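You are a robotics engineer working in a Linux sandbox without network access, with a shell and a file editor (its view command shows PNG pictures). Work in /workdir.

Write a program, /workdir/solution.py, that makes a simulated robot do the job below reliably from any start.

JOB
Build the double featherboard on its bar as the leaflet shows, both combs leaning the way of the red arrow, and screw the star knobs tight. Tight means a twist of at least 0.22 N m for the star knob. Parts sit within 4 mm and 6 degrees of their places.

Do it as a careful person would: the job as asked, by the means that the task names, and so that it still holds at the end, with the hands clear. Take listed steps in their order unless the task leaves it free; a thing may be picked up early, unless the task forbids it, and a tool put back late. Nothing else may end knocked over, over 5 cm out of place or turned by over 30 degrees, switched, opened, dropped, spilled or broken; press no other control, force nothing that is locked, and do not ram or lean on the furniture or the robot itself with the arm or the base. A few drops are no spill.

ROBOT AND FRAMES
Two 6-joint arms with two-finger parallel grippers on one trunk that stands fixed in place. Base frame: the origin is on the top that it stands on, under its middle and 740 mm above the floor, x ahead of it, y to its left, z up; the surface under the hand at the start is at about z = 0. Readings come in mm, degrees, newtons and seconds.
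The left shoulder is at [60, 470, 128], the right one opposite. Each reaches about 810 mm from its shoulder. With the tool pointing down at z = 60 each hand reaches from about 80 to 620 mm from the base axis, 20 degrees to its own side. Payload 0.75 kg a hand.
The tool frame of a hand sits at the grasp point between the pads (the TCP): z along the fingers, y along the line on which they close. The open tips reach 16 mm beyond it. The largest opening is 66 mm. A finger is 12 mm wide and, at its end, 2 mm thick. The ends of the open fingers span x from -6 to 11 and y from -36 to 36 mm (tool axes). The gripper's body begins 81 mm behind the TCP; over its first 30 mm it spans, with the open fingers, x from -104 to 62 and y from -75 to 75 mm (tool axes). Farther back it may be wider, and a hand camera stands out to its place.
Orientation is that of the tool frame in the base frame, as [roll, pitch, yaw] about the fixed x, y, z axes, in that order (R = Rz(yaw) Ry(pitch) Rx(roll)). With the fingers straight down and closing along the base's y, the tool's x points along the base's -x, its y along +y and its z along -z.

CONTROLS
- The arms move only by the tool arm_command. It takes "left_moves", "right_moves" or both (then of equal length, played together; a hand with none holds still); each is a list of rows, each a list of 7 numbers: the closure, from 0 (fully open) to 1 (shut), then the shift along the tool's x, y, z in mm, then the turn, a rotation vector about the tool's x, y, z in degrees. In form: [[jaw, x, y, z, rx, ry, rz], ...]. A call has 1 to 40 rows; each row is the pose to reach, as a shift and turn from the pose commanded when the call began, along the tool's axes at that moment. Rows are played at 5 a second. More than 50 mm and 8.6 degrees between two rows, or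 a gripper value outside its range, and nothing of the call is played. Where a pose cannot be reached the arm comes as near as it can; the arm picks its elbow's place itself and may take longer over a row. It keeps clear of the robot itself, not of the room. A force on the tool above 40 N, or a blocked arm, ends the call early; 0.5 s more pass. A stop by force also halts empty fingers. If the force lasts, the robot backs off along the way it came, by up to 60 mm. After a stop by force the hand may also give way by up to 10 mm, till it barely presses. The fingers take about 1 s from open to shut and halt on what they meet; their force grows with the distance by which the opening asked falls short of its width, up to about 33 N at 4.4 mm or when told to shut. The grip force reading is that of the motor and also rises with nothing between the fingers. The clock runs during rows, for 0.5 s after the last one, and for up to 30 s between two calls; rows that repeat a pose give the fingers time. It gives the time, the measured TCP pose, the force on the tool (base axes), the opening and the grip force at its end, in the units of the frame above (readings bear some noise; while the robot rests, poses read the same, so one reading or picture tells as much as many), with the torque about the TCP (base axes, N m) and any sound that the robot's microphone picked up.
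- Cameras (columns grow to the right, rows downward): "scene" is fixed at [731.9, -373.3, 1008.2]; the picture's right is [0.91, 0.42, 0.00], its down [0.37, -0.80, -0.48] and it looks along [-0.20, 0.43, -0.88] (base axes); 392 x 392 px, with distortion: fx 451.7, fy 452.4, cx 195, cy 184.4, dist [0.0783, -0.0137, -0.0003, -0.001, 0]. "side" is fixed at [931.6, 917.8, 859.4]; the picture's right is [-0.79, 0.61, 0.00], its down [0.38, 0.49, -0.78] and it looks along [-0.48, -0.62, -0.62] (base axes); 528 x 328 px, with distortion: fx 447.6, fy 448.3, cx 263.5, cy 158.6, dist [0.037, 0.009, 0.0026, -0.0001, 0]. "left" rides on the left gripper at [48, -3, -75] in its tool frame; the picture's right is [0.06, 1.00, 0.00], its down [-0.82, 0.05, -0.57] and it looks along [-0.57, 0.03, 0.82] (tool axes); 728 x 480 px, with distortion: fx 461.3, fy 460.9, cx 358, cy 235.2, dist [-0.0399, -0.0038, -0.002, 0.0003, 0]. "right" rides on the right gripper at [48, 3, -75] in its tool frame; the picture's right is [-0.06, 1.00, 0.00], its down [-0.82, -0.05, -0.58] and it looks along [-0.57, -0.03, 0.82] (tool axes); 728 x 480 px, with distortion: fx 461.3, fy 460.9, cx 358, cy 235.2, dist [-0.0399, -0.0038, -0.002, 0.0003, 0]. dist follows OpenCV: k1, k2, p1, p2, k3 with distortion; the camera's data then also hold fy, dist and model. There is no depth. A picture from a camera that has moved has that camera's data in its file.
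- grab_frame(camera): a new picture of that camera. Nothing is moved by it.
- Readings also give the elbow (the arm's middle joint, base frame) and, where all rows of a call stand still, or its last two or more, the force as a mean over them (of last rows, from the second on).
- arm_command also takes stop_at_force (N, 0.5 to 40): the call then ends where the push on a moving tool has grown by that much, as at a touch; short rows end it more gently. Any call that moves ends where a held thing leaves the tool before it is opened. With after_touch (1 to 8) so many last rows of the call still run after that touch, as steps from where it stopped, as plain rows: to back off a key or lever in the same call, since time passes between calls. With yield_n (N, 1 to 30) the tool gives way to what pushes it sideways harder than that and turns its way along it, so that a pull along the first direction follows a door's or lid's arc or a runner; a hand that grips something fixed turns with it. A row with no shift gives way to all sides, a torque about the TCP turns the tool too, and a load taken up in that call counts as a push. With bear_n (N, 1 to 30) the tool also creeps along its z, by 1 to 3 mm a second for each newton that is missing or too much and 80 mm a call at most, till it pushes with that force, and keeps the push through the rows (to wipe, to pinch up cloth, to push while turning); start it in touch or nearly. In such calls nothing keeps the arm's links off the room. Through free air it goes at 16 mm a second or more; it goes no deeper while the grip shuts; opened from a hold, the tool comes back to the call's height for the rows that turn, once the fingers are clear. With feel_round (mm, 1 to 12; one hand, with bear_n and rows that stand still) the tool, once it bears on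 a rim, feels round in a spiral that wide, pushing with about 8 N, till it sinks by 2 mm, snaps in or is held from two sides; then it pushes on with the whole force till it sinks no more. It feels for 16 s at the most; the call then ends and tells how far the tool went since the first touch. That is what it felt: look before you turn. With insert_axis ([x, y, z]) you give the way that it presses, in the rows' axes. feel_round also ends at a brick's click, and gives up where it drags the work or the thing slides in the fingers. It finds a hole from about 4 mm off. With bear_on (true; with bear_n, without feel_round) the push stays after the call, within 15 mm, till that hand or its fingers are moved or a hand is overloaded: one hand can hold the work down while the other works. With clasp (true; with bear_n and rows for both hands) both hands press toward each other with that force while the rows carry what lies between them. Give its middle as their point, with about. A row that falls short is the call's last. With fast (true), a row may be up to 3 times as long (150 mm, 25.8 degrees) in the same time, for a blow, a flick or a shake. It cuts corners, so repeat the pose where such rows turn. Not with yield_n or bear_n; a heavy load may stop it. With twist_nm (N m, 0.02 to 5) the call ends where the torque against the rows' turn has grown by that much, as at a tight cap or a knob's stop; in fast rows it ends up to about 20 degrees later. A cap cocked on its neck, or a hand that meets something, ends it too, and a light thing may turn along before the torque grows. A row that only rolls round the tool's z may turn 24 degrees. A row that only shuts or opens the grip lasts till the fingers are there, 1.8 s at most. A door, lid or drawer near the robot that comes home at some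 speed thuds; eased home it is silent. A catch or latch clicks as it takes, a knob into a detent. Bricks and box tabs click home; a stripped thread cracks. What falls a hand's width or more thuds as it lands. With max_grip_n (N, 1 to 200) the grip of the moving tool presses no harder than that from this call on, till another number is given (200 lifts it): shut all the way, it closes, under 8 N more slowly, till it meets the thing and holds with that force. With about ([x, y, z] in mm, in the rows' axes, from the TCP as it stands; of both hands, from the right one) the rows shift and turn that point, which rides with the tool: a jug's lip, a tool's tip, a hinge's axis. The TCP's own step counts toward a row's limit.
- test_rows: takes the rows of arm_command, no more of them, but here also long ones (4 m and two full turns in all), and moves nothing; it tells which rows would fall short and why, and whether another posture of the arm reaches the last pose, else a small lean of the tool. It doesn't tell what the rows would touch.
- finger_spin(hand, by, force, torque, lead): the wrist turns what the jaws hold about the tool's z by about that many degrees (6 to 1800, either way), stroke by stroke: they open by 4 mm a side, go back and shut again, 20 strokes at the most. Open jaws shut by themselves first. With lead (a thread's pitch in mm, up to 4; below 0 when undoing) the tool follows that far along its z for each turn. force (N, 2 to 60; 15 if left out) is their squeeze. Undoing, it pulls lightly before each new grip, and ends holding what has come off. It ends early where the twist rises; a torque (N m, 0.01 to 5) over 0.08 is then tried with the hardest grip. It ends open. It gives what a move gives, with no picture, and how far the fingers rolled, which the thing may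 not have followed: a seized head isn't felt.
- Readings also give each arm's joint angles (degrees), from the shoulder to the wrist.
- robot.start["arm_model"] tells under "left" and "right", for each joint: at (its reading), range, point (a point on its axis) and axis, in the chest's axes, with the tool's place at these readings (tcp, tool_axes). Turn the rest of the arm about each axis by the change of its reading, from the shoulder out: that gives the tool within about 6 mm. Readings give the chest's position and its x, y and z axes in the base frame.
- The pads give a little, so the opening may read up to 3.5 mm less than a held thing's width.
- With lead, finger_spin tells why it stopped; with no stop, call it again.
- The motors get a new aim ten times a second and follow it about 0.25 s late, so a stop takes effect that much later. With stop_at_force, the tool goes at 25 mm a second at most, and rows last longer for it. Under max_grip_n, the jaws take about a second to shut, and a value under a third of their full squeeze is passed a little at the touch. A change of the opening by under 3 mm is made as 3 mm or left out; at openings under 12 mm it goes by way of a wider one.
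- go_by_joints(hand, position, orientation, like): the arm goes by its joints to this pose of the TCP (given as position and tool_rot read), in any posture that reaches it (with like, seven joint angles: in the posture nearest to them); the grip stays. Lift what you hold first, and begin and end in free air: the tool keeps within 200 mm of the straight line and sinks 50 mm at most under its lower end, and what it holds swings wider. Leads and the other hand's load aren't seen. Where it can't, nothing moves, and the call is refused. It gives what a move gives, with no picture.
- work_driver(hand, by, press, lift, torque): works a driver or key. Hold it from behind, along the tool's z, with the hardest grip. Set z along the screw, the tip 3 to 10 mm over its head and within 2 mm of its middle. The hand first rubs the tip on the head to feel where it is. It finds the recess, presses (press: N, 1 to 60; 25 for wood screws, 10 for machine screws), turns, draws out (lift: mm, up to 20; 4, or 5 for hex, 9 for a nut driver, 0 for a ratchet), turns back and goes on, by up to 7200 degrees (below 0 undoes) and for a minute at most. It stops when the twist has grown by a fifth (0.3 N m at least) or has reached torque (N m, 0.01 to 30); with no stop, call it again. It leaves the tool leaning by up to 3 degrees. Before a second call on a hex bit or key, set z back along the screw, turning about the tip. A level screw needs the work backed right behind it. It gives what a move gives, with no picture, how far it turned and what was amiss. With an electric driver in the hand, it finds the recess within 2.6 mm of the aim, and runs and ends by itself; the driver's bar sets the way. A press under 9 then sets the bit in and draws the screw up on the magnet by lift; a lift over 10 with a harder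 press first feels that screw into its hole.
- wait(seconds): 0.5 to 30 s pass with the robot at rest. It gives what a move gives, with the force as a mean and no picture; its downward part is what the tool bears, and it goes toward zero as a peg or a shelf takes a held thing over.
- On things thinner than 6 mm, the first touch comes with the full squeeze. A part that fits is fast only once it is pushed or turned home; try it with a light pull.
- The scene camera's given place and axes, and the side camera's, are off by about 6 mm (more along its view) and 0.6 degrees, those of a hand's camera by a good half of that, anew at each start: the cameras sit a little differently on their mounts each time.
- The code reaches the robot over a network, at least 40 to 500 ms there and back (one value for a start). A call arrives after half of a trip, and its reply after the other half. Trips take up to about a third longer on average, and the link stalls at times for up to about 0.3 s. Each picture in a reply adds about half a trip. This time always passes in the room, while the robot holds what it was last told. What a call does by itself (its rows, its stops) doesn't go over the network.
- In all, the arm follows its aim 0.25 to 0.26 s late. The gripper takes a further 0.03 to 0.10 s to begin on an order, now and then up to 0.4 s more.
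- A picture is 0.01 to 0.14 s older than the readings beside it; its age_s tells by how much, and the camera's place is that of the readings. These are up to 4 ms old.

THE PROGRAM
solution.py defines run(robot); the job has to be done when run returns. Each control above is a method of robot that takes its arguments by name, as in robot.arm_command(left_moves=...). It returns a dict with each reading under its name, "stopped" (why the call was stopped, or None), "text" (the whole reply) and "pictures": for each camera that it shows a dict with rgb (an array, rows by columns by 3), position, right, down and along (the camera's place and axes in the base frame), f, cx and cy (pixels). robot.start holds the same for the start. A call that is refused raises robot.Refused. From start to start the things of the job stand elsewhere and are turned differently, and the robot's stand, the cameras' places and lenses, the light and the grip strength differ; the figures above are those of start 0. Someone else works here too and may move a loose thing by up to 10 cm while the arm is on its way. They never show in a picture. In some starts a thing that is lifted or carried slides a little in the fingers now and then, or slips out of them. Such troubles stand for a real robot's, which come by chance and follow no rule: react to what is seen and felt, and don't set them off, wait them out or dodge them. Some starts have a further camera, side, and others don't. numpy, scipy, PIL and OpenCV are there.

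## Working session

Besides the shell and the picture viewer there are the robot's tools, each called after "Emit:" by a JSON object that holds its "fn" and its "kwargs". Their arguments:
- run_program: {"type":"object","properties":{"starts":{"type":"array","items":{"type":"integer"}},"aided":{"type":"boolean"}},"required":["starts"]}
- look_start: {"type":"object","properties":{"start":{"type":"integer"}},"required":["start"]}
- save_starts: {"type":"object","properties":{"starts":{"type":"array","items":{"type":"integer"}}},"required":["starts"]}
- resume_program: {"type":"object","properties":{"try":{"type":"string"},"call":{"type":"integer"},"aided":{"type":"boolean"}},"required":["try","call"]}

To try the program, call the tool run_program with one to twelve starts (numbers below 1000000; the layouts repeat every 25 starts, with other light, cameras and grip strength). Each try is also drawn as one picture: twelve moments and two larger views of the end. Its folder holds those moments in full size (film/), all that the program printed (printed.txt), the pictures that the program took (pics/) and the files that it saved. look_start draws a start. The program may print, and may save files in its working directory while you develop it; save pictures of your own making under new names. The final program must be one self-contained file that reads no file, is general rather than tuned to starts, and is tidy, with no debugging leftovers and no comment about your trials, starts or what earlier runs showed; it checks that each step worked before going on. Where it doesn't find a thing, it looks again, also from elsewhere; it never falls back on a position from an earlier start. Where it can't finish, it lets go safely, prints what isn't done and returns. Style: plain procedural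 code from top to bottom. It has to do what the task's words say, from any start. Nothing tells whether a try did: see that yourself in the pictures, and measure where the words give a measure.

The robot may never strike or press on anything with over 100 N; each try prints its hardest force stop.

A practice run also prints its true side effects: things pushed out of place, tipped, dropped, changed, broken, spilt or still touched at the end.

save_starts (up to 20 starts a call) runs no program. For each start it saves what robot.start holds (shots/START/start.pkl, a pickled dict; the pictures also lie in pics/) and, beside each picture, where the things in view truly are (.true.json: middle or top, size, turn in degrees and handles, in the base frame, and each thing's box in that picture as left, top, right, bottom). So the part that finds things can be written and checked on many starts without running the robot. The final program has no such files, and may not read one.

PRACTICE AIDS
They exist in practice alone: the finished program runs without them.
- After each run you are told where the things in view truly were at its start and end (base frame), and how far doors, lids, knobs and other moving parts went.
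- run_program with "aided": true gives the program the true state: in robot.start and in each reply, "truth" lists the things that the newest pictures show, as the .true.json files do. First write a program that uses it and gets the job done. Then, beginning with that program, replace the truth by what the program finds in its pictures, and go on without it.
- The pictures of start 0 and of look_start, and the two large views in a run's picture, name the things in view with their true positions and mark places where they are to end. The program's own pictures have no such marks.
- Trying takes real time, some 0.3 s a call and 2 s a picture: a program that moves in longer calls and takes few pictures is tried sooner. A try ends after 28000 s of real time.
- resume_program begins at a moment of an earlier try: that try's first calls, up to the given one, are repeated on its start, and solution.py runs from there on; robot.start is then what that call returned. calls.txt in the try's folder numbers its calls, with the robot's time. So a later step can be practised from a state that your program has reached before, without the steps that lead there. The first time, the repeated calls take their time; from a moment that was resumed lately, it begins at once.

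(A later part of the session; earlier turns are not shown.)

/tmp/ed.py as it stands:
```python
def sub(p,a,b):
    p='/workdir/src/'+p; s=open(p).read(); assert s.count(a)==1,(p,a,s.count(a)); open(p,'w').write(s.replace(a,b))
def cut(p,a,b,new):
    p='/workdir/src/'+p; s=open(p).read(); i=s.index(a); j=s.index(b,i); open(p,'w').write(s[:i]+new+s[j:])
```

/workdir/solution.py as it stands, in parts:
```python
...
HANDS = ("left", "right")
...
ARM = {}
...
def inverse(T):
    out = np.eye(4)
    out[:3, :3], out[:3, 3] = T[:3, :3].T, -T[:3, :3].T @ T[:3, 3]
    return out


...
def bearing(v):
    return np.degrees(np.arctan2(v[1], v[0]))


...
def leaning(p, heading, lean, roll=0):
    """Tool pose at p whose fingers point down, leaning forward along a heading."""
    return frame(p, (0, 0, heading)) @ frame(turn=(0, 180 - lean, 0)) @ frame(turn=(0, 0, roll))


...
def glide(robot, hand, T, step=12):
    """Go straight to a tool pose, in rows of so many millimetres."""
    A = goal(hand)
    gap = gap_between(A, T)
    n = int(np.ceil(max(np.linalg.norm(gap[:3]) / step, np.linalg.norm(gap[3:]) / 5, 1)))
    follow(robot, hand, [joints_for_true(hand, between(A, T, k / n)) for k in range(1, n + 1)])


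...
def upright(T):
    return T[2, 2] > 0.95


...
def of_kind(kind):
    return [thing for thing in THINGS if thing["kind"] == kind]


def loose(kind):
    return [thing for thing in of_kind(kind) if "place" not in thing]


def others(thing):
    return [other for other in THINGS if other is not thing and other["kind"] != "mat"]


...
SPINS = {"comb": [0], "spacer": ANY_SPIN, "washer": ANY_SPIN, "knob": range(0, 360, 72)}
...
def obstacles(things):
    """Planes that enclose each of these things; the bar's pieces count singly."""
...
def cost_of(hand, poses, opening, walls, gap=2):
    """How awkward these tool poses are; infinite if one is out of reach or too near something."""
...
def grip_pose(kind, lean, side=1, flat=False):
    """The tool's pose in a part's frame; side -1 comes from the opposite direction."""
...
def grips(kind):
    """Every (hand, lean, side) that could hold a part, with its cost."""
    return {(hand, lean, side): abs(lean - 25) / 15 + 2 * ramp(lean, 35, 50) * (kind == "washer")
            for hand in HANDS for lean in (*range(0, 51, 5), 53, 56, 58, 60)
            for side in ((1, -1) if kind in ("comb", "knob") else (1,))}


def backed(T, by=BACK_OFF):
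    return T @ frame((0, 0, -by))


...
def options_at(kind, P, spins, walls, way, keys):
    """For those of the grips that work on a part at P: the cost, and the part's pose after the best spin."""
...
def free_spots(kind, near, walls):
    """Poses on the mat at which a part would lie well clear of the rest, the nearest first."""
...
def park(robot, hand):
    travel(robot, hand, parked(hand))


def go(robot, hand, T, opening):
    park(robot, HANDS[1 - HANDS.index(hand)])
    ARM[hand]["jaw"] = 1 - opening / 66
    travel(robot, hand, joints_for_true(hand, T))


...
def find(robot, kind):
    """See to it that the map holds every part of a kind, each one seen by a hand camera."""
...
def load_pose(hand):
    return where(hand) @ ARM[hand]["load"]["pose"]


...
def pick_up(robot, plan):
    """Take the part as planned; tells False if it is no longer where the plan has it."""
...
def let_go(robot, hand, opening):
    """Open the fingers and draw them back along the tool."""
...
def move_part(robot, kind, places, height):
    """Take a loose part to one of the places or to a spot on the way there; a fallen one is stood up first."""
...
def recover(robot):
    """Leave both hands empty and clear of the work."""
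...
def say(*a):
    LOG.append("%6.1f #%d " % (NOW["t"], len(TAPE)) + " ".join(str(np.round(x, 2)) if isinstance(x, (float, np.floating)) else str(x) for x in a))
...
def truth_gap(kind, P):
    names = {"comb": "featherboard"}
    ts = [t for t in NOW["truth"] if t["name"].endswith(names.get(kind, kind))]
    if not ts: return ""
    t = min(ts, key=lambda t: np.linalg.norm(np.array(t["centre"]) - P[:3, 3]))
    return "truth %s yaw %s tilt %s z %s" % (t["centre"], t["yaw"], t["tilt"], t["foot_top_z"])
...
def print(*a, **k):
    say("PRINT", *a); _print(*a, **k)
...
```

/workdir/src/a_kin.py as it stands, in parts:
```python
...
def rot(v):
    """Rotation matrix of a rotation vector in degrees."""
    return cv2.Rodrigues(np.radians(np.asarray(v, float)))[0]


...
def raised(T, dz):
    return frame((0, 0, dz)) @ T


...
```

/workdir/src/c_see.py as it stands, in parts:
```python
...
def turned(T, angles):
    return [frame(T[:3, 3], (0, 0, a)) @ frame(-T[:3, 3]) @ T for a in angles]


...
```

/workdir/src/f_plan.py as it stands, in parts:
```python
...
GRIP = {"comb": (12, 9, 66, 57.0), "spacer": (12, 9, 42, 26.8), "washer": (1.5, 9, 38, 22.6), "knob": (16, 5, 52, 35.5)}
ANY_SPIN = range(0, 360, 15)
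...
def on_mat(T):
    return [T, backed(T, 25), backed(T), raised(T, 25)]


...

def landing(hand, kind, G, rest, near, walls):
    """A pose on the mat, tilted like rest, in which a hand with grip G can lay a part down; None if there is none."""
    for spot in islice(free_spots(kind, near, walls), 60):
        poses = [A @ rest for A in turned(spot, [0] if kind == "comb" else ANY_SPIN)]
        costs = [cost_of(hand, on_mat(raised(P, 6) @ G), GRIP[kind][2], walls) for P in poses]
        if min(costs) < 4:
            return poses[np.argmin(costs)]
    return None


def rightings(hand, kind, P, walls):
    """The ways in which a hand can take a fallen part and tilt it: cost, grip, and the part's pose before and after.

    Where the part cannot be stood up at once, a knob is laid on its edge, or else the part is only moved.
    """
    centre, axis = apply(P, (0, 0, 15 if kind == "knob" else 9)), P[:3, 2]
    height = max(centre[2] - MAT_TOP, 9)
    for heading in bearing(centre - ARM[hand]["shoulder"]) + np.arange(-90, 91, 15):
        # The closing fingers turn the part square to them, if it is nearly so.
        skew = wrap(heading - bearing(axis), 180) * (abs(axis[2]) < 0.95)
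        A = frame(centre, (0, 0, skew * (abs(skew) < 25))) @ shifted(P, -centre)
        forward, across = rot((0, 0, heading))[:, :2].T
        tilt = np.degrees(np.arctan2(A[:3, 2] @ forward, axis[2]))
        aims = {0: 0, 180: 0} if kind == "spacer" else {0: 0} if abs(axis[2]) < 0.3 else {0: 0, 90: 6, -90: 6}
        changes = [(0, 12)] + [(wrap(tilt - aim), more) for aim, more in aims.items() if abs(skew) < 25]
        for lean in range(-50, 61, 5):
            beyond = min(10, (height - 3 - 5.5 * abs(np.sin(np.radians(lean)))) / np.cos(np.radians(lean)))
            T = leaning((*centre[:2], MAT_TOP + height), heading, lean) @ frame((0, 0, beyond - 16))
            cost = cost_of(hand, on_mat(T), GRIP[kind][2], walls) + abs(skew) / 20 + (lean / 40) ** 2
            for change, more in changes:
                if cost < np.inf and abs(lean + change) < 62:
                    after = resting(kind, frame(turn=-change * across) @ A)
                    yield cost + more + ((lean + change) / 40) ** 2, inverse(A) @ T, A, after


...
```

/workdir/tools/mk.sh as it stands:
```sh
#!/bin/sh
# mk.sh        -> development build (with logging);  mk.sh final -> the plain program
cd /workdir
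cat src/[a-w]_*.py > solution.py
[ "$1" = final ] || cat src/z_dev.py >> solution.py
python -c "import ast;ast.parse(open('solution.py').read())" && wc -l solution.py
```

```bash
cd /workdir; grep -v -E "stroke z|   look" runs/035_start115/log.txt | cut -c1-260; ls runs/035_start115/pics | head -50
```

```text
1242.6 #6   add_from knob (array([615., 288.,   9.]), 50)
1242.6 #6   visit knob [614.83 288.15   9.  ]
1264.5 #13   lie True [634.75 294.57  12.26] tilt 40 az 174 ['f0.82', 'f0.82', 'f0.82', 'f0.83'] [['kn', 'f0.83', 'u0']] truth [637.0, 294.0, 22.0] yaw -114.0 tilt 41 z [-2.0, 47.0]
1264.5 #13   visited True [634.75 294.57  12.26] truth [637.0, 294.0, 22.0] yaw -114.0 tilt 41 z [-2.0, 47.0] []
1264.5 #13 PLAN knob left lean 25 cost 1.8 RIGHTING at [634.75 294.57  12.26] axis [-0.63  0.07  0.77] to [457.14 326.74   9.  ] [-0.  0.  1.]
1284.8 #28   close_in miss [0.61 0.13 0.31] offset [-1.75  1.14 -3.49] [ 0.8 -1.5  0.1]
1286.9 #29   shut 36.8 33.2 [ 0.9 -0.9  1.5]
1290.0 #32   load [0. 0. 0. 0. 0. 0.] ['f0'] 1 f0 w 36.8 in bar [ 353.06 -139.31   21.82] tilt [ -0.94 -39.38] truth [635.0, 296.0, 41.0] yaw -115.0 tilt 40 z [16.0, 65.0]
1297.1 #36   load [0. 0. 0. 0. 0. 0.] ['f0'] 1 f0 w 36.8 in bar [382.77  36.68  25.24] tilt [-0.05  0.15] truth [466.0, 325.0, 47.0] yaw -134.0 tilt 4 z [34.0, 60.0]
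1311.1 #48 PLAN knob left lean 35 cost 3.24 at [456.43 326.49   8.76] to [45.  0. 74.] 
1335.9 #63   close_in miss [0.63 0.05 0.08] offset [-2.73 -0.96 -0.96] [ 0.7 -0.5  0.4]
1337.9 #64   shut 35.8 33.2 [1.5 1.1 3.7]
1340.9 #67   load [ 0.53 -0.51 -0.54 -0.05  0.2  -1.58] ['f0.92'] 1 f0.92 w 35.8 in bar [382.74  37.29  21.36] tilt [-0.27  0.15] truth [464.0, 326.0, 42.0] yaw -137.0 tilt 0 z [31.0, 53.0]
1355.0 #72   load [-0.92  0.06  1.17  0.87  4.42  1.27] ['f0.89'] 1 f0.89 w 35.5 in bar [ 44.17  -2.8  113.37] tilt [-3.97 -2.77] truth [507.0, -13.0, 134.0] yaw -61.0 tilt 5 z [121.0, 146.0]
1360.1 #77   load [ 0.05  0.04  0.01  0.09  0.1  -0.39] ['f0.92'] 1 f0.92 w 35.5 in bar [44.83 -1.41 96.95] tilt [-0.44 -0.37] truth [506.0, -13.0, 117.0] yaw -62.0 tilt 0 z [106.0, 128.0]
1360.1 #77   tip [-0.18 -0.02 -0.  ] 2 f0.87
1372.9 #87   load [ 0.06 -0.05  0.16 -0.16  0.27 -0.05] ['f0.92'] 1 f0.92 w 35.5 in bar [45.75  0.21 73.92] tilt [-0.25 -0.5 ] truth [505.0, -11.0, 94.0] yaw -62.0 tilt 0 z [83.0, 105.0]
1372.9 #87   studs [-1.45  1.65  0.23] [1.3 0.5 4.6] [0.2 0.6 3.4] [-0.8  0.1  1.4] [-1.7 -0.6 -0.5] [-1.9 -0.8 -0.4] [ 0.7  0.1 -6.2] [ 3.1 -3.9  0.9]
1374.4 #88   down [ 1.3   0.69 -0.06] [-1.9  1.3 -3.1]
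1380.1 #93 FITTED knob [45.29 -0.23 73.87] 46.24 truth [505.0, -11.0, 94.0] yaw -62.0 tilt 0 z [83.0, 105.0]
1380.1 #93 STROKES ('right', 35, np.float64(10.661177990004674), 72)
1427.2 #111   close_in miss [-0.13  0.1   0.23] offset [-1.63  1.74 -0.25] [-3.  -3.6  0.4]
1428.7 #112   shut 36.0 33.1 [-1.8 -2.6  1.1]
1437.0 #116   shut 35.8 32.5 [-1.6 -1.8  1.8]
1446.0 #120   shut 35.5 32.9 [-2.3 -2.7  0.1]
1454.9 #124   shut 35.5 32.4 [-3.8 -2.2  0. ]
1463.8 #128   shut 35.5 32.8 [-1.4 -1.7  2.6]
1472.8 #132   shut 35.5 33.4 [-1.6 -1.7  0.9]
1481.9 #136   shut 35.5 32.8 [-2.1 -0.6  0. ]
1490.8 #140   shut 35.5 32.3 [-2.5 -2.9  0.1]
1517.5 #159   close_in miss [ 0.14 -0.2  -1.01] offset [-1.43  1.71 -0.02] [-4.1 -4.3 -1.3]
1519.0 #160   shut 36.0 33.0 [-3.4 -3.3  0.1]
1527.9 #164   shut 35.5 33.0 [-3.3 -1.7 -0.3]
1537.1 #168   shut 35.5 32.9 [-2.3 -2.8  1.5]
1546.0 #172   shut 35.5 32.6 [-1.2 -1.4  2.8]
1555.2 #176   shut 35.8 33.4 [-2.9 -0.8  0.2]
1563.9 #180   shut 35.5 32.9 [-2.5 -2.4  0.6]
1572.8 #184   shut 35.5 32.8 [-2.2 -1.6 -0.4]
1582.0 #188   shut 35.5 33.0 [-1.8 -0.2  1.8]
1607.8 #207   close_in miss [ 0.55 -0.68  0.14] offset [-1.75  1.82  0.03] [-2.8 -3.8  0.3]
1609.5 #208   shut 36.0 33.3 [-3.5 -3.1 -0.1]
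1618.2 #212   shut 35.8 33.0 [-4.8 -3.2  0.5]
1627.2 #216   shut 35.8 32.7 [-1.9 -1.5  1.5]
1636.5 #220   shut 35.5 32.6 [-4.  -3.1 -0.3]
1645.5 #224   shut 35.5 33.2 [-1.6 -2.8  0.1]
1654.2 #228   shut 35.5 33.3 [-1.3 -1.5  2.5]
1663.2 #232   shut 35.5 33.0 [ 0.6 -0.6  1.6]
1672.1 #236   shut 35.5 33.7 [-3.9 -2.8 -0.3]
1701.3 #259   close_in miss [0.31 0.33 0.76] offset [-1.76  1.93 -1.07] [-3.6 -2.5  0.8]
1703.0 #260   shut 36.0 33.1 [-1.4 -1.5  1.8]
1715.1 #268   shut 35.5 32.8 [-1.6 -1.7  0. ]
1726.6 #275   shut 35.5 33.2 [-3.8 -2.5  0.1]
1739.0 #283   shut 35.5 33.1 [-0.3 -0.8  1.9]
1750.6 #290   shut 35.5 33.5 [-3.9 -2.2  0. ]
1762.7 #298   shut 35.5 32.9 [-1.5 -1.3  0.6]
1775.2 #306   shut 35.5 33.2 [-1.3 -1.2  2.8]
1789.0 #318 TIGHT [44.92 -0.24 66.73] truth [505.0, -11.0, 86.0] yaw -94.0 tilt 0 z [75.0, 97.0]
1804.5 #320 END cpu 7.24
1063_right.json
1063_right.png
737_left.json
737_left.png
744_scene.json
744_scene.png
748_left.json
748_left.png
751_left.json
751_left.png
754_left.json
754_left.png
770_left.json
770_left.png
774_left.json
774_left.png
787_left.json
787_left.png
791_left.json
791_left.png
806_left.json
806_left.png
811_left.json
811_left.png
816_left.json
816_left.png
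826_left.json
826_left.png
833_left.json
833_left.png
839_right.json
839_right.png
888_right.json
888_right.png
937_right.json
937_right.png
990_right.json
990_right.png
```

```bash
cd /workdir; cat > /tmp/stress.py <<'E'

def do_step(robot, *a):
    rng = np.random.default_rng(int(abs(of_kind("bar")[0]["pose"][1, 3]) * 10))
    for kind in ("knob", "spacer", "knob", "knob"):
        try:
            for _ in range(3):
                find(robot, kind)
                things = [t for t in loose(kind) if upright(t["pose"])]
                thing = things[rng.integers(len(things))]
                takes = options_at(kind, thing["pose"], SPINS[kind], obstacles(others(thing)), on_mat, grips(kind))
                key = min(takes, key=lambda k: takes[k][0] + grips(kind)[k])
                hand = key[0]
                if pick_up(robot, {"hand": hand, "thing": thing, "spin": inverse(thing["pose"]) @ takes[key][1], "grip": grip_pose(kind, *key[1:])}): break
            walls = obstacles(others(None))
            near = load_pose(hand)[:3, 3]
            for _ in range(300):
                spot = list(islice(free_spots(kind, near, walls), 8))[rng.integers(8)][:3, 3]
                T = leaning(spot + [0, 0, rng.uniform(35, 60)], bearing(spot - ARM[hand]["shoulder"]) + rng.uniform(-60, 60), rng.uniform(-30, 65), rng.uniform(-80, 80))
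                tilt = np.degrees(np.arccos((T @ ARM[hand]["load"]["pose"])[2, 2]))
                if tilt > 50 and cost_of(hand, [T, backed(T)], 60, walls, 8) < 4: break
            go(robot, hand, backed(T), 0); glide(robot, hand, T)
            say("DROP", kind, spot, tilt)
            let_go(robot, hand, 60)
        except RuntimeError as e:
            say("SETUP FAILED", e); recover(robot)
        ok = False
        for _ in range(7):
            try:
                recover(robot); find(robot, kind)
                if all(upright(t["pose"]) for t in loose(kind)): ok = True; break
                move_part(robot, kind, [], 0)
            except RuntimeError as e:
                print("Trouble:", e)
                for thing in loose(kind): thing.pop("view", None)
        for h in HANDS: park(robot, h)
        robot.grab_frame(camera="scene")
        say("RESULT", kind, ok, [truth_gap(kind, t["pose"]) for t in loose(kind)])
    raise RuntimeError("test over")
E
tools/mk.sh; cat /tmp/stress.py >> solution.py; python3 -c "import ast;ast.parse(open('solution.py').read())"
```

```text
1721 solution.py
```

Emit:
{"fn": "run_program", "kwargs": {"starts": [124,125,126,127,128,129,130,131], "aided": true}}

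```text
start 124: the program ran to its end; ended at 990 s after 401 calls; force stops 0; side effects: none; picture: runs/036_start124/film.png
truly, at the start (base frame, mm): ash featherboard middle [386.0, -197.0, 18.0], turned 171.0 degrees; ash featherboard middle [363.0, 400.0, 18.0], turned -87.0 degrees; walnut spacer middle [502.0, -115.0, 18.0], turned 131.0 degrees; thick brass washer middle [530.0, -165.0, 21.0], turned 90.0 degrees; walnut spacer middle [499.0, 294.0, 18.0], turned 100.0 degrees; thick brass washer middle [530.0, 355.0, 21.0], turned 90.0 degrees; star knob middle [659.0, -50.0, 20.0], turned 36.0 degrees; star knob middle [647.0, 74.0, 20.0], turned -36.0 degrees; featherboard leaflet middle [158.0, 76.0, 133.0], turned 90.0 degrees; mitre slot bar middle [455.0, 95.0, 49.0], turned 90.0 degrees; featherboard kit board middle [500.0, 95.0, 12.0], turned 90.0 degrees
truly, at the end (base frame, mm): ash featherboard middle [386.0, -197.0, 18.0], turned 171.0 degrees; ash featherboard middle [363.0, 400.0, 18.0], turned -87.0 degrees; walnut spacer middle [498.0, -110.0, 18.0], turned 71.0 degrees; thick brass washer middle [530.0, -165.0, 21.0], turned 90.0 degrees; walnut spacer middle [499.0, 294.0, 18.0], turned 100.0 degrees; thick brass washer middle [530.0, 355.0, 21.0], turned 90.0 degrees; star knob middle [421.0, -287.0, 20.0], turned 155.0 degrees; star knob middle [420.0, 274.0, 20.0], turned -90.0 degrees
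Not done: test over

start 125: the program ran to its end; ended at 1200 s after 477 calls; force stops 0; side effects: none; picture: runs/036_start125/film.png
truly, at the start (base frame, mm): ash featherboard middle [372.0, -232.0, 18.0], turned 2.0 degrees; ash featherboard middle [445.0, 324.0, 18.0], turned -75.0 degrees; walnut spacer middle [500.0, -175.0, 18.0], turned 175.0 degrees; thick brass washer middle [530.0, -215.0, 21.0], turned 90.0 degrees; walnut spacer middle [525.0, 230.0, 18.0], turned 90.0 degrees; thick brass washer middle [530.0, 305.0, 21.0], turned 90.0 degrees; star knob middle [583.0, 146.0, 20.0], turned 35.0 degrees; star knob middle [640.0, 219.0, 20.0], turned 154.0 degrees; mitre slot bar middle [455.0, 45.0, 49.0], turned 90.0 degrees; featherboard leaflet middle [185.0, 130.0, 133.0], turned 88.0 degrees; featherboard kit board middle [500.0, 45.0, 12.0], turned 90.0 degrees
truly, at the end (base frame, mm): ash featherboard middle [372.0, -232.0, 18.0], turned 2.0 degrees; ash featherboard middle [445.0, 324.0, 18.0], turned -76.0 degrees; walnut spacer middle [500.0, -175.0, 18.0], turned 175.0 degrees; thick brass washer middle [530.0, -215.0, 21.0], turned 90.0 degrees; walnut spacer middle [594.0, 326.0, 18.0], turned 102.0 degrees; thick brass washer middle [530.0, 305.0, 21.0], turned 90.0 degrees; star knob middle [381.0, 266.0, 20.0], turned -126.0 degrees; star knob middle [640.0, 219.0, 20.0], turned 154.0 degrees
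Not done: test over

start 126: the program ran to its end; ended at 1366 s after 907 calls; force stops 0; side effects: none; picture: runs/036_start126/film.png
truly, at the start (base frame, mm): ash featherboard middle [456.0, -215.0, 18.0], turned 79.0 degrees; ash featherboard middle [419.0, 342.0, 18.0], turned -114.0 degrees; walnut spacer middle [537.0, -209.0, 18.0], turned 75.0 degrees; thick brass washer middle [580.0, -215.0, 21.0], turned 90.0 degrees; walnut spacer middle [523.0, 286.0, 18.0], turned -174.0 degrees; thick brass washer middle [580.0, 305.0, 21.0], turned 90.0 degrees; star knob middle [640.0, 53.0, 20.0], turned 93.0 degrees; star knob middle [639.0, 167.0, 20.0], turned -44.0 degrees; featherboard leaflet middle [209.0, -16.0, 133.0], turned 95.0 degrees; mitre slot bar middle [505.0, 45.0, 49.0], turned 90.0 degrees; featherboard kit board middle [550.0, 45.0, 12.0], turned 90.0 degrees
truly, at the end (base frame, mm): ash featherboard middle [456.0, -215.0, 18.0], turned 79.0 degrees; ash featherboard middle [419.0, 342.0, 18.0], turned -114.0 degrees; walnut spacer middle [537.0, -209.0, 18.0], turned 75.0 degrees; thick brass washer middle [580.0, -215.0, 21.0], turned 90.0 degrees; walnut spacer middle [485.0, 384.0, 18.0], turned -127.0 degrees; thick brass washer middle [580.0, 305.0, 21.0], turned 90.0 degrees; star knob middle [425.0, 189.0, 25.0], turned 53.0 degrees; star knob middle [463.0, 265.0, 27.0], turned -117.0 degrees
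Not done: test over

start 127: the program ran to its end; ended at 1243 s after 517 calls; force stops 0; side effects: none; picture: runs/036_start127/film.png
truly, at the start (base frame, mm): ash featherboard middle [448.0, -197.0, 18.0], turned -111.0 degrees; ash featherboard middle [361.0, 404.0, 18.0], turned 37.0 degrees; walnut spacer middle [545.0, -86.0, 18.0], turned 10.0 degrees; thick brass washer middle [530.0, -165.0, 21.0], turned 90.0 degrees; walnut spacer middle [481.0, 343.0, 18.0], turned -97.0 degrees; thick brass washer middle [530.0, 355.0, 21.0], turned 90.0 degrees; star knob middle [635.0, -9.0, 20.0], turned -15.0 degrees; star knob middle [590.0, 401.0, 20.0], turned -49.0 degrees; featherboard leaflet middle [174.0, 70.0, 133.0], turned 92.0 degrees; mitre slot bar middle [455.0, 95.0, 49.0], turned 90.0 degrees; featherboard kit board middle [500.0, 95.0, 12.0], turned 90.0 degrees
truly, at the end (base frame, mm): ash featherboard middle [448.0, -197.0, 18.0], turned -111.0 degrees; ash featherboard middle [361.0, 404.0, 18.0], turned 37.0 degrees; walnut spacer middle [407.0, -122.0, 18.0], turned -57.0 degrees; thick brass washer middle [530.0, -165.0, 21.0], turned 90.0 degrees; walnut spacer middle [481.0, 343.0, 18.0], turned -97.0 degrees; thick brass washer middle [530.0, 355.0, 21.0], turned 90.0 degrees; star knob middle [377.0, 234.0, 20.0], turned 110.0 degrees; star knob middle [456.0, 471.0, 20.0], turned -71.0 degrees
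Not done: test over

start 128: the program ran to its end; ended at 759 s after 321 calls; force stops 0; side effects: none; picture: runs/036_start128/film.png
truly, at the start (base frame, mm): ash featherboard middle [450.0, -261.0, 18.0], turned -75.0 degrees; ash featherboard middle [415.0, 318.0, 18.0], turned -163.0 degrees; walnut spacer middle [527.0, -138.0, 18.0], turned -71.0 degrees; thick brass washer middle [580.0, -215.0, 21.0], turned 90.0 degrees; walnut spacer middle [575.0, 230.0, 18.0], turned 90.0 degrees; thick brass washer middle [580.0, 305.0, 21.0], turned 90.0 degrees; star knob middle [562.0, -295.0, 20.0], turned -68.0 degrees; star knob middle [635.0, 154.0, 20.0], turned 166.0 degrees; featherboard leaflet middle [201.0, 60.0, 133.0], turned 94.0 degrees; mitre slot bar middle [505.0, 45.0, 49.0], turned 90.0 degrees; featherboard kit board middle [550.0, 45.0, 12.0], turned 90.0 degrees
truly, at the end (base frame, mm): ash featherboard middle [450.0, -261.0, 18.0], turned -76.0 degrees; ash featherboard middle [415.0, 318.0, 18.0], turned -163.0 degrees; walnut spacer middle [527.0, -138.0, 18.0], turned -71.0 degrees; thick brass washer middle [580.0, -215.0, 21.0], turned 90.0 degrees; walnut spacer middle [641.0, 209.0, 18.0], turned 173.0 degrees; thick brass washer middle [580.0, 305.0, 21.0], turned 90.0 degrees; star knob middle [551.0, -334.0, 20.0], turned 13.0 degrees; star knob middle [429.0, 221.0, 20.0], turned -115.0 degrees
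Not done: test over

start 129: the program ran to its end; ended at 872 s after 372 calls; force stops 0; side effects: none; picture: runs/036_start129/film.png
truly, at the start (base frame, mm): ash featherboard middle [372.0, -214.0, 18.0], turned 82.0 degrees; ash featherboard middle [361.0, 390.0, 18.0], turned 43.0 degrees; walnut spacer middle [510.0, -121.0, 18.0], turned -103.0 degrees; thick brass washer middle [530.0, -165.0, 21.0], turned 90.0 degrees; walnut spacer middle [484.0, 307.0, 18.0], turned -9.0 degrees; thick brass washer middle [530.0, 355.0, 21.0], turned 90.0 degrees; star knob middle [458.0, -251.0, 20.0], turned 65.0 degrees; star knob middle [601.0, 163.0, 20.0], turned -142.0 degrees; featherboard leaflet middle [189.0, 87.0, 133.0], turned 85.0 degrees; mitre slot bar middle [455.0, 95.0, 49.0], turned 90.0 degrees; featherboard kit board middle [500.0, 95.0, 12.0], turned 90.0 degrees
truly, at the end (base frame, mm): ash featherboard middle [372.0, -214.0, 18.0], turned 82.0 degrees; ash featherboard middle [361.0, 390.0, 18.0], turned 43.0 degrees; walnut spacer middle [454.0, -182.0, 18.0], turned -42.0 degrees; thick brass washer middle [530.0, -165.0, 21.0], turned 90.0 degrees; walnut spacer middle [484.0, 307.0, 18.0], turned -9.0 degrees; thick brass washer middle [530.0, 355.0, 21.0], turned 90.0 degrees; star knob middle [460.0, -285.0, 20.0], turned -52.0 degrees; star knob middle [601.0, 163.0, 20.0], turned -142.0 degrees
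Not done: test over

start 130: the program ran to its end; ended at 1359 s after 721 calls; force stops 0; side effects: none; picture: runs/036_start130/film.png
truly, at the start (base frame, mm): ash featherboard middle [428.0, -242.0, 18.0], turned 15.0 degrees; ash featherboard middle [426.0, 271.0, 18.0], turned -53.0 degrees; walnut spacer middle [536.0, -140.0, 18.0], turned -41.0 degrees; thick brass washer middle [580.0, -215.0, 21.0], turned 90.0 degrees; walnut spacer middle [528.0, 267.0, 18.0], turned 149.0 degrees; thick brass washer middle [580.0, 305.0, 21.0], turned 90.0 degrees; star knob middle [608.0, -286.0, 20.0], turned 82.0 degrees; star knob middle [651.0, -24.0, 20.0], turned -13.0 degrees; featherboard leaflet middle [227.0, 154.0, 133.0], turned 96.0 degrees; mitre slot bar middle [505.0, 45.0, 49.0], turned 90.0 degrees; featherboard kit board middle [550.0, 45.0, 12.0], turned 90.0 degrees
truly, at the end (base frame, mm): ash featherboard middle [428.0, -242.0, 18.0], turned 15.0 degrees; ash featherboard middle [426.0, 271.0, 18.0], turned -53.0 degrees; walnut spacer middle [536.0, -140.0, 18.0], turned -41.0 degrees; thick brass washer middle [580.0, -215.0, 21.0], turned 90.0 degrees; walnut spacer middle [454.0, 342.0, 18.0], turned -176.0 degrees; thick brass washer middle [580.0, 305.0, 21.0], turned 90.0 degrees; star knob middle [430.0, -332.0, 20.0], turned 128.0 degrees; star knob middle [427.0, -137.0, 25.0], turned 132.0 degrees
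Not done: test over

start 131: the program ran to its end; ended at 1491 s after 973 calls; force stops 0; side effects: none; picture: runs/036_start131/film.png
truly, at the start (base frame, mm): ash featherboard middle [420.0, -302.0, 18.0], turned -60.0 degrees; ash featherboard middle [369.0, 291.0, 18.0], turned -73.0 degrees; walnut spacer middle [558.0, -313.0, 18.0], turned -18.0 degrees; thick brass washer middle [530.0, -265.0, 21.0], turned 90.0 degrees; walnut spacer middle [483.0, 292.0, 18.0], turned 99.0 degrees; thick brass washer middle [530.0, 255.0, 21.0], turned 90.0 degrees; star knob middle [638.0, -289.0, 20.0], turned -38.0 degrees; star knob middle [557.0, 152.0, 20.0], turned -21.0 degrees; mitre slot bar middle [455.0, -5.0, 49.0], turned 90.0 degrees; featherboard leaflet middle [186.0, -99.0, 133.0], turned 95.0 degrees; featherboard kit board middle [500.0, -5.0, 12.0], turned 90.0 degrees
truly, at the end (base frame, mm): ash featherboard middle [420.0, -302.0, 18.0], turned -60.0 degrees; ash featherboard middle [369.0, 291.0, 18.0], turned -73.0 degrees; walnut spacer middle [484.0, -371.0, 18.0], turned -65.0 degrees; thick brass washer middle [530.0, -265.0, 21.0], turned 90.0 degrees; walnut spacer middle [483.0, 292.0, 18.0], turned 99.0 degrees; thick brass washer middle [530.0, 255.0, 21.0], turned 90.0 degrees; star knob middle [381.0, -385.0, 20.0], turned 145.0 degrees; star knob middle [377.0, 174.0, 25.0], turned -134.0 degrees
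Not done: test over
```

```bash
cd /workdir; for d in runs/036_start*; do echo == $d; grep -E "DROP|RESULT|PRINT|RIGHTING| lie |SETUP|STOPPED|END" $d/log.txt | sed -E 's/truth //g; s/ yaw [-0-9.]+//g; s/ z \[[^]]*\]//g; s/\[\[.kn.*\]\]//; s/\[\[.sp.*\]\]//; s/ +/ /g' | cut -c1-170 | awk '/RESULT|PRINT|SETUP|STOP|END/{print} /RIGHTING/{n++} /RESULT/{print "     rightings",n; n=0}'; done
```

```text
== runs/036_start124
 286.7 #112 RESULT knob True ['[647.0, 74.0, 20.0] tilt 0', '[598.0, -48.0, 20.0] tilt 0']
     rightings 
 467.2 #168 RESULT spacer True ['[499.0, 294.0, 18.0] tilt 0', '[498.0, -110.0, 18.0] tilt 0']
     rightings 0
 771.9 #311 RESULT knob True ['[647.0, 74.0, 20.0] tilt 0', '[421.0, -287.0, 20.0] tilt 0']
     rightings 3
 989.5 #401 RESULT knob True ['[421.0, -287.0, 20.0] tilt 0', '[420.0, 274.0, 20.0] tilt 0']
     rightings 1
 989.5 #401 PRINT Not done: test over
 989.5 #401 END cpu 27.87
== runs/036_start125
 554.5 #220 RESULT knob True ['[640.0, 219.0, 20.0] tilt 0', '[378.0, 175.0, 20.0] tilt 0']
     rightings 2
 646.0 #258 RESULT spacer True ['[500.0, -175.0, 18.0] tilt 0', '[594.0, 326.0, 18.0] tilt 0']
     rightings 0
 963.9 #385 RESULT knob True ['[640.0, 219.0, 20.0] tilt 0', '[382.0, 189.0, 20.0] tilt 0']
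     rightings 1
1199.0 #477 RESULT knob True ['[640.0, 219.0, 20.0] tilt 0', '[381.0, 266.0, 20.0] tilt 0']
     rightings 1
1199.0 #477 PRINT Not done: test over
1199.0 #477 END cpu 44.7
== runs/036_start126
 548.7 #346 RESULT knob False ['[640.0, 53.0, 20.0] tilt 0', '[464.0, 226.0, 27.0] tilt 90']
     rightings 7
 626.9 #382 RESULT spacer True ['[537.0, -209.0, 18.0] tilt 0', '[485.0, 384.0, 18.0] tilt 0']
     rightings 0
 985.5 #649 RESULT knob False ['[691.0, 71.0, 20.0] tilt 0', '[464.0, 266.0, 27.0] tilt 90']
     rightings 7
1366.1 #907 RESULT knob False ['[463.0, 265.0, 27.0] tilt 90', '[425.0, 189.0, 25.0] tilt 90']
     rightings 7
1366.1 #907 PRINT Not done: test over
1366.1 #907 END cpu 68.34
== runs/036_start127
 669.9 #241 RESULT knob True ['[635.0, -9.0, 20.0] tilt 0', '[458.0, 473.0, 20.0] tilt 0']
     rightings 1
 770.4 #280 RESULT spacer True ['[481.0, 343.0, 18.0] tilt 0', '[407.0, -122.0, 18.0] tilt 0']
     rightings 0
1118.7 #441 RESULT knob True ['[458.0, 473.0, 20.0] tilt 0', '[377.0, 234.0, 20.0] tilt 0']
     rightings 2
1243.1 #517 RESULT knob True ['[377.0, 234.0, 20.0] tilt 0', '[456.0, 471.0, 20.0] tilt 0']
     rightings 1
1243.1 #517 PRINT Not done: test over
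1243.1 #517 END cpu 55.09
== runs/036_start128
 286.1 #113 RESULT knob True ['[635.0, 154.0, 20.0] tilt 0', '[625.0, -306.0, 20.0] tilt 0']
     rightings 
 384.6 #152 RESULT spacer True ['[527.0, -138.0, 18.0] tilt 0', '[641.0, 209.0, 18.0] tilt 0']
     rightings 0
 605.3 #243 RESULT knob True ['[625.0, -306.0, 20.0] tilt 0', '[429.0, 221.0, 20.0] tilt 0']
     rightings 1
 758.5 #321 RESULT knob True ['[429.0, 221.0, 20.0] tilt 0', '[551.0, -334.0, 20.0] tilt 0']
     rightings 1
 758.5 #321 PRINT Not done: test over
 758.5 #321 END cpu 20.4
== runs/036_start129
 396.6 #158 RESULT knob True ['[601.0, 163.0, 20.0] tilt 0', '[463.0, -285.0, 20.0] tilt 0']
     rightings 1
 492.4 #199 RESULT spacer True ['[484.0, 307.0, 18.0] tilt 0', '[454.0, -182.0, 18.0] tilt 0']
     rightings 0
 716.3 #295 RESULT knob True ['[601.0, 163.0, 20.0] tilt 0', '[461.0, -286.0, 20.0] tilt 0']
     rightings 1
 871.9 #372 RESULT knob True ['[601.0, 163.0, 20.0] tilt 0', '[460.0, -285.0, 20.0] tilt 0']
     rightings 1
 871.9 #372 PRINT Not done: test over
 871.9 #372 END cpu 23.86
== runs/036_start130
 695.4 #311 RESULT knob True ['[651.0, -24.0, 20.0] tilt 0', '[439.0, -333.0, 20.0] tilt 0']
     rightings 2
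 768.3 #346 RESULT spacer True ['[536.0, -140.0, 18.0] tilt 0', '[454.0, 342.0, 18.0] tilt 0']
     rightings 0
 913.7 #423 RESULT knob True ['[651.0, -24.0, 20.0] tilt 0', '[430.0, -332.0, 20.0] tilt 0']
     rightings 1
1358.4 #721 RESULT knob False ['[430.0, -332.0, 20.0] tilt 0', '[427.0, -137.0, 25.0] tilt 90']
     rightings 7
1358.4 #721 PRINT Not done: test over
1358.4 #721 END cpu 76.63
== runs/036_start131
 627.3 #358 RESULT knob False ['[638.0, -289.0, 20.0] tilt 0', '[378.0, 174.0, 25.0] tilt 90']
     rightings 7
 695.7 #393 RESULT spacer True ['[483.0, 292.0, 18.0] tilt 0', '[484.0, -371.0, 18.0] tilt 0']
     rightings 0
1051.0 #669 RESULT knob False ['[579.0, -297.0, 20.0] tilt 0', '[377.0, 175.0, 25.0] tilt 90']
     rightings 7
1491.0 #973 RESULT knob False ['[381.0, -385.0, 20.0] tilt 0', '[377.0, 174.0, 25.0] tilt 90']
     rightings 7
1491.0 #973 PRINT Not done: test over
1491.0 #973 END cpu 114.71
```

```bash
cd /workdir; for s in 126 130 131; do echo == $s; grep -E "DROP|RESULT|PRINT|RIGHTING| lie |shut" runs/036_start$s/log.txt | sed -E 's/truth //g; s/ z \[[^]]*\]//g; s/\[\[.kn.*\]\]//; s/\[\[.sp.*\]\]//; s/ +/ /g' | cut -c1-190 | awk -v s=$s '(s==130 && /RESULT/){n++} (s!=130 || n>=3){if (k++<13) print}'; done
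```

```text
== 126
 228.4 #88 shut 35.7 28.5 [-3.5 1.5 0.6]
 240.9 #94 DROP knob [626.92 181.63 9. ] 52.02
 288.6 #113 lie True [647.04 186.36 14.8 ] tilt 50 az -15 ['f0.63', 'f0.69', 'f0.79', 'f0.82'] [655.0, 186.0, 23.0] yaw -117.0 tilt 48
 288.6 #113 PLAN knob left lean 85 cost 8.15 RIGHTING at [647.04 186.36 14.8 ] axis [ 0.74 -0.19 0.65] to [452.64 229.09 26.18] [ 0.9 -0.43 0. ]
 310.7 #130 shut 36.0 28.4 [-3.9 1.3 0.2]
 333.7 #149 PLAN knob left lean 90 cost 12.61 RIGHTING at [453.31 230.06 26.51] axis [ 0.95 -0.3 -0.01] to [453.43 230.17 26.27] [ 0.86 -0.51 -0.01]
 350.9 #164 shut 35.3 28.7 [-1. 0.3 2.9]
 368.8 #182 PLAN knob left lean 90 cost 12.41 RIGHTING at [453.3 229.7 26.7] axis [ 0.85 -0.53 -0. ] to [453.57 230.39 26.14] [ 0.85 -0.52 -0. ]
 385.4 #197 shut 35.0 28.6 [-0.6 0. 2.4]
 402.0 #214 PLAN knob left lean 90 cost 12.38 RIGHTING at [454.43 230.06 26.78] axis [ 0.85 -0.52 -0. ] to [453.56 230.51 26.12] [ 0.85 -0.52 -0. ]
 418.8 #229 shut 35.0 29.3 [ 0. -0.4 5.4]
 435.4 #246 PLAN knob left lean 90 cost 12.36 RIGHTING at [454.01 229.72 26.79] axis [ 0.85 -0.52 -0. ] to [453.65 230.65 26.12] [ 0.85 -0.52 -0. ]
 452.4 #261 shut 34.6 28.3 [-0.6 -0.3 4.4]
== 130
 913.7 #423 RESULT knob True ['[651.0, -24.0, 20.0] yaw -13.0 tilt 0', '[430.0, -332.0, 20.0] yaw 128.0 tilt 0']
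 944.5 #439 shut 35.8 23.7 [0.2 0.2 1. ]
 955.9 #445 DROP knob [673.57 -55.03 9. ] 50.26
1014.4 #465 lie False [701.17 -58.53 9. ] tilt 0 az 0 ['f0.40', 'f0.41', 'f0.42', 'f0.42'] [] [697.0, -59.0, 22.0] yaw 64.0 tilt 50
1021.7 #468 lie False [701.17 -58.53 9. ] tilt 0 az 0 ['f0.50', 'f0.50', 'f0.51', 'f0.52'] [] [697.0, -59.0, 22.0] yaw 64.0 tilt 50
1031.1 #471 lie False [701.17 -58.53 9. ] tilt 0 az 0 ['f0.45', 'f0.47', 'f0.47', 'f0.49'] [] [697.0, -59.0, 22.0] yaw 64.0 tilt 50
1091.7 #489 lie True [689.41 -61.83 15.9 ] tilt 49 az 16 ['f0.45', 'f0.46', 'f0.66', 'f0.75'] [697.0, -59.0, 22.0] yaw 64.0 tilt 50
1091.7 #489 PLAN knob right lean 104 cost 13.68 RIGHTING at [689.41 -61.83 15.9 ] axis [0.73 0.21 0.65] to [ 423.46 -146.15 26.12] [ 0.67 0.74 -0. ]
1111.0 #504 shut 37.2 24.0 [-1.5 -1.9 0.7]
1139.5 #524 PLAN knob right lean 90 cost 12.6 RIGHTING at [ 425.91 -143.74 26.76] axis [0.82 0.58 0.01] to [ 422.17 -145.02 26.03] [0.75 0.66 0.01]
1159.2 #539 shut 35.5 23.8 [ 0.5 -0.5 4.9]
1177.2 #557 PLAN knob right lean 90 cost 12.54 RIGHTING at [ 420.41 -142.97 26.93] axis [0.8 0.6 0. ] to [ 422.33 -145.22 26.11] [0.74 0.67 0. ]
1193.2 #572 shut 35.5 23.8 [ 0.6 -0.7 2.7]
== 131
 234.6 #92 shut 35.7 22.6 [-1.9 2.5 0.6]
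 251.4 #99 DROP knob [578.88 93.19 9. ] 50.82
 368.6 #128 lie True [579.25 69.13 16.47] tilt 50 az -62 ['f0.73', 'f0.75', 'f0.89', 'f0.91'] [584.0, 59.0, 22.0] yaw -111.0 tilt 50
 368.6 #128 PLAN knob left lean 85 cost 8.24 RIGHTING at [579.25 69.13 16.47] axis [ 0.35 -0.68 0.64] to [367.16 182.38 26.09] [ 0.79 -0.62 -0. ]
 388.2 #143 shut 35.7 23.0 [-4.8 3.4 1.2]
 411.7 #162 PLAN knob left lean 90 cost 12.53 RIGHTING at [368.48 182.7 26.37] axis [ 0.69 -0.72 -0.01] to [367.71 183.41 26.27] [ 0.73 -0.68 -0.01]
 430.1 #177 shut 34.6 22.9 [-0.1 -0.9 5.8]
 445.1 #194 PLAN knob left lean 90 cost 12.46 RIGHTING at [367.34 183.7 26.56] axis [ 0.7 -0.71 -0. ] to [367.56 183.52 26.11] [ 0.73 -0.68 -0. ]
 462.6 #209 shut 35.0 23.0 [1. 1.2 5.1]
 477.9 #226 PLAN knob left lean 90 cost 12.44 RIGHTING at [368.27 183.66 26.53] axis [ 0.71 -0.7 -0. ] to [367.52 183.53 26.15] [ 0.73 -0.68 -0. ]
 496.5 #241 shut 34.3 23.0 [-0.5 0.4 3.3]
 511.9 #258 PLAN knob left lean 90 cost 12.42 RIGHTING at [368.1 183.18 26.5 ] axis [ 0.72 -0.7 -0. ] to [367.49 183.53 26.16] [ 0.73 -0.68 -0. ]
 531.0 #273 shut 34.3 22.9 [-0.8 -0.4 2.2]
```

```bash
cd /workdir; python3 - <<'E'
exec(open('/tmp/ed.py').read())
cut('f_plan.py','def landing(','def rightings(','''def landing(hand, kind, G, rest, near, walls):
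    """A pose on the mat, tilted like rest, in which a hand with grip G can lay a part down; None if there is none.

    A part that stays on its side is best not pointed away from the arm, which could then not stand it up.
    """
    for spot in islice(free_spots(kind, near, walls), 60):
        out = rot((0, 0, bearing(spot[:3, 3] - ARM[hand]["shoulder"])))[:, 0]
        poses = [A @ rest for A in turned(spot, [0] if kind == "comb" else ANY_SPIN)]
        costs = [cost_of(hand, on_mat(raised(P, 6) @ G), GRIP[kind][2], walls) + 3 * max(0, P[:3, 2] @ out)
                 for P in poses]
        if min(costs) < 4:
            return poses[np.argmin(costs)]
    return None


''')
E
tools/mk.sh; OMP_NUM_THREADS=1 timeout 560 python3 tools/d5.py knob 4
```

```text
1726 solution.py
-41 21 of 21 max time 5.0 ['l76/9 l50/4', 'l1/7', 'l31/2', 'l51/3', 'l76/9 l50/4', 'l1/4', 'l56/5']
50 27 of 28 max time 6.1 ['l35/2', 'l40/17 l40/3', 'r30/2', 'r45/2', 'r100/12 r45/5', 'l70/7 l55/4', 'l45/23 l25/2']
      (19, 1) 657 no grip takes a  [545. -28.] -77
-90 10 of 11 max time 18.5 ['l45/5', 'r45/5', 'l45/6', 'r125/14 r45/5', 'l45/7', 'r122/16 r45/5', 'r130/16 r50/5']
      (10, 1) 737 l114/23 l90/12 l90/12 l90/12 l90/12 [667.  52.] -77
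90 22 of 22 max time 12.4 ['l45/7', 'r45/5', 'r55/4', 'r115/15 r55/4', 'r100/13 r55/4', 'r120/15 r45/6', 'l140/25 l55/5']
180 17 of 18 max time 17.3 ['l140/11 l45/5', 'l140/10 l55/5', 'l140/11 l45/6', 'l135/13 l50/4', 'r135/11 r45/5', 'r130/13 r45/5', 'r135/12 r55/5']
      (9, 1) 694 no grip takes a  [591.  23.] -178
```

```bash
cd /workdir; for f in runs/0{2,3}*/log.txt; do grep -q -E "left the fingers|was stopped" $f && { echo "== $f"; grep -n -E "PLAN|PRINT Trouble|visited" $f | awk '/PLAN/{p=$0; if(w){print "   next:", substr($0,1,110); w=0}} /left the fingers|was stopped/{print "  ", substr(p,1,110); print "  ", substr($0,1,150); w=1}'; }; done 2>/dev/null | sed -E 's/ +/ /g' | cut -c1-170 | tail -80
```

```text
== runs/029_start2/log.txt
 115: 548.9 #321 PLAN comb right lean 5 cost 11.44 at [ 447.99 -196.76 9.22] to [-169.49 -6.77 1.19] st
 122: 577.0 #342 PRINT Trouble: the right arm was stopped: stopped in row 4 (right hand): the held thing left the tool; the commanded pose is now the m
 next: 134: 701.4 #373 PLAN comb right lean 5 cost 11.81 at [ 447.54 -194.48 9.04] to [-170.35 -3.59 1.12] st
 171: 871.3 #492 PLAN washer right lean 56 cost 10.8 at [ 529.83 -165.6 18.91] to [45. 0. 73.] 
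 178: 922.4 #516 PRINT Trouble: the right arm was stopped: stopped in row 5 (right hand): the held thing left the tool; the commanded pose is now the m
== runs/031_start6/log.txt
 54: 225.2 #81 PLAN comb right lean 25 cost 4.57 at [ 448. -352.34 9.21] to [-0. 6.8 9.6] 
 61: 254.8 #102 PRINT Trouble: the right arm was stopped: stopped in row 1 (right hand): the held thing left the tool; the commanded pose is now the me
 next: 76: 388.6 #136 PLAN comb right lean 25 cost 4.57 at [ 447.57 -334.02 9.06] to [-0. 6.8 9.6] 
== runs/031_start7/log.txt
 105: 498.1 #213 PLAN comb right lean 10 cost 11.91 at [ 435.98 -255.08 9.24] to [-219.57 27.8 0.19] s
 112: 534.7 #233 PRINT Trouble: the right arm was stopped: stopped in row 11 (right hand): the held thing left the tool; the commanded pose is now the 
 next: 124: 672.4 #264 PLAN comb right lean 15 cost 11.94 at [ 449.12 -240.03 9.02] to [-221.85 28.9 0.21] s
== runs/031_start8/log.txt
 48: 204.0 #71 PLAN comb left lean 25 cost 4.92 at [434.18 336.5 9.11] to [-0. 6.8 9.6] 
 53: 252.9 #92 PRINT Trouble: the left arm was stopped: stopped in row 5 (left hand): the held thing left the tool; the commanded pose is now the measu
 next: 65: 376.9 #122 PLAN comb left lean 25 cost 4.95 at [433.19 333.71 9.05] to [0. 6.8 9.6] 
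== runs/031_start9/log.txt
 49: 192.4 #72 PLAN comb right lean 40 cost 8.07 at [ 423.79 -181.35 9.14] to [-0. 6.8 9.6] 
 54: 221.4 #90 PRINT Trouble: the right arm was stopped: stopped in row 5 (right hand): the held thing left the tool; the commanded pose is now the mea
 next: 66: 353.0 #123 PLAN comb right lean 40 cost 8.07 at [ 424.48 -182.57 9.03] to [0. 6.8 9.6] 
== runs/032_start12/log.txt
 100: 456.5 #208 PLAN comb right lean 5 cost 11.23 at [ 375.22 -183.79 9.08] to [-216.62 75.09 0.34] st
 107: 490.6 #228 PRINT Trouble: the right arm was stopped: stopped in row 10 (right hand): the held thing left the tool; the commanded pose is now the 
 next: 119: 625.1 #261 PLAN comb right lean 45 cost 9.54 at [ 385.28 -174.44 9.03] to [ 0. 6.8 45.6] 
== runs/032_start20/log.txt
 105: 425.5 #210 PLAN comb right lean 15 cost 11.87 at [ 362.62 -222.71 9.15] to [-258.55 32.29 0.07] s
 112: 462.8 #232 PRINT Trouble: the right arm was stopped: stopped in row 25 (right hand): the held thing left the tool; the commanded pose is now the 
 next: 124: 588.1 #263 PLAN comb right lean 40 cost 6.87 at [ 399.88 -180.42 9.02] to [ 0. 6.8 45.6] 
== runs/032_start21/log.txt
 48: 194.9 #71 PLAN comb left lean 25 cost 4.68 at [462.53 334.04 9.16] to [0. 6.8 9.6] 
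 55: 243.2 #94 PRINT Trouble: the left arm was stopped: stopped in row 3 (left hand): the held thing left the tool; the commanded pose is now the measu
 next: 67: 360.7 #124 PLAN comb left lean 25 cost 4.7 at [463.84 340.35 9.06] to [0. 6.8 9.6] 
== runs/032_start22/log.txt
 109: 462.4 #241 PLAN comb left lean 15 cost 9.19 at [445.02 367.37 9.06] to [224.07 33.21 -0.01] stop
 116: 508.4 #264 PRINT Trouble: the left arm was stopped: stopped in row 14 (left hand): the held thing left the tool; the commanded pose is now the me
 next: 128: 617.4 #292 PLAN comb left lean 15 cost 9.16 at [461.66 345.16 9. ] to [ 0. 6.8 45.6] 
== runs/032_start24/log.txt
 100: 397.8 #209 PLAN comb right lean 5 cost 11.75 at [ 379.76 -201.46 9.12] to [-220.61 36.29 0.08] st
 105: 424.6 #227 PRINT Trouble: the right arm was stopped: stopped in row 6 (right hand): the held thing left the tool; the commanded pose is now the m
 next: 117: 545.3 #257 PLAN comb right lean 5 cost 11.75 at [ 380.46 -202.75 9.04] to [-219.48 36.91 0.16] st
== runs/033_start101/log.txt
 157: 657.2 #359 PLAN knob left lean 40 cost 6.31 at [639.18 50.41 8.6 ] to [-45. 0. 74.] 
 164: 710.8 #382 PRINT Trouble: the left arm was stopped: stopped in row 3 (left hand): the held thing left the tool; the commanded pose is now the mea
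 next: 183: 935.2 #433 PLAN knob left lean 45 cost 6.65 at [653.19 40.69 8.93] to [-45. 0. 74.] 
== runs/033_start103/log.txt
 108: 442.1 #242 PLAN comb right lean 40 cost 6.19 at [ 446.56 -262.24 9.09] to [-0. 6.8 45.6] 
 115: 471.4 #263 PRINT Trouble: the right arm was stopped: stopped in row 5 (right hand): the held thing left the tool; the commanded pose is now the m
 next: 127: 609.0 #296 PLAN comb right lean 40 cost 6.18 at [ 447.57 -242.96 9.05] to [-0. 6.8 45.6] 
== runs/034_start112/log.txt
 49: 198.2 #73 PLAN comb left lean 5 cost 4.74 at [395.96 364.41 9.21] to [0. 6.8 9.6] 
 56: 251.9 #97 PRINT Trouble: the left arm was stopped: stopped in row 10 (left hand): the held thing left the tool; the commanded pose is now the meas
 next: 71: 372.2 #130 PLAN comb left lean 5 cost 4.6 at [419.58 332.14 9.07] to [0. 6.8 9.6] 
 71: 372.2 #130 PLAN comb left lean 5 cost 4.6 at [419.58 332.14 9.07] to [0. 6.8 9.6] 
 78: 403.3 #151 PRINT Trouble: the left arm was stopped: stopped in row 12 (left hand): the held thing left the tool; the commanded pose is now the mea
 next: 93: 525.0 #184 PLAN comb left lean 5 cost 4.37 at [439.76 262.93 9.07] to [0. 6.8 9.6] 
== runs/034_start114/log.txt
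 48: 189.1 #73 PLAN comb left lean 30 cost 8.43 at [470.58 263.15 9.05] to [-0. 6.8 9.6] 
 55: 241.2 #97 PRINT Trouble: the left arm was stopped: stopped in row 6 (left hand): the held thing left the tool; the commanded pose is now the measu
 next: 67: 356.1 #128 PLAN comb left lean 30 cost 8.29 at [480.08 240.24 9.03] to [0. 6.8 9.6] 
== runs/034_start115/log.txt
 258:1203.1 #662 PLAN knob left lean 35 cost 1.93 at [628.45 294.1 8.83] to [45. -0. 74.] 
 263:1228.1 #681 PRINT Trouble: a knob has left the fingers
 next: 367:1891.5 #845 PLAN knob left lean 35 cost 2.2 at [622.86 295.81 9.03] to [45. 0. 74.] 
```

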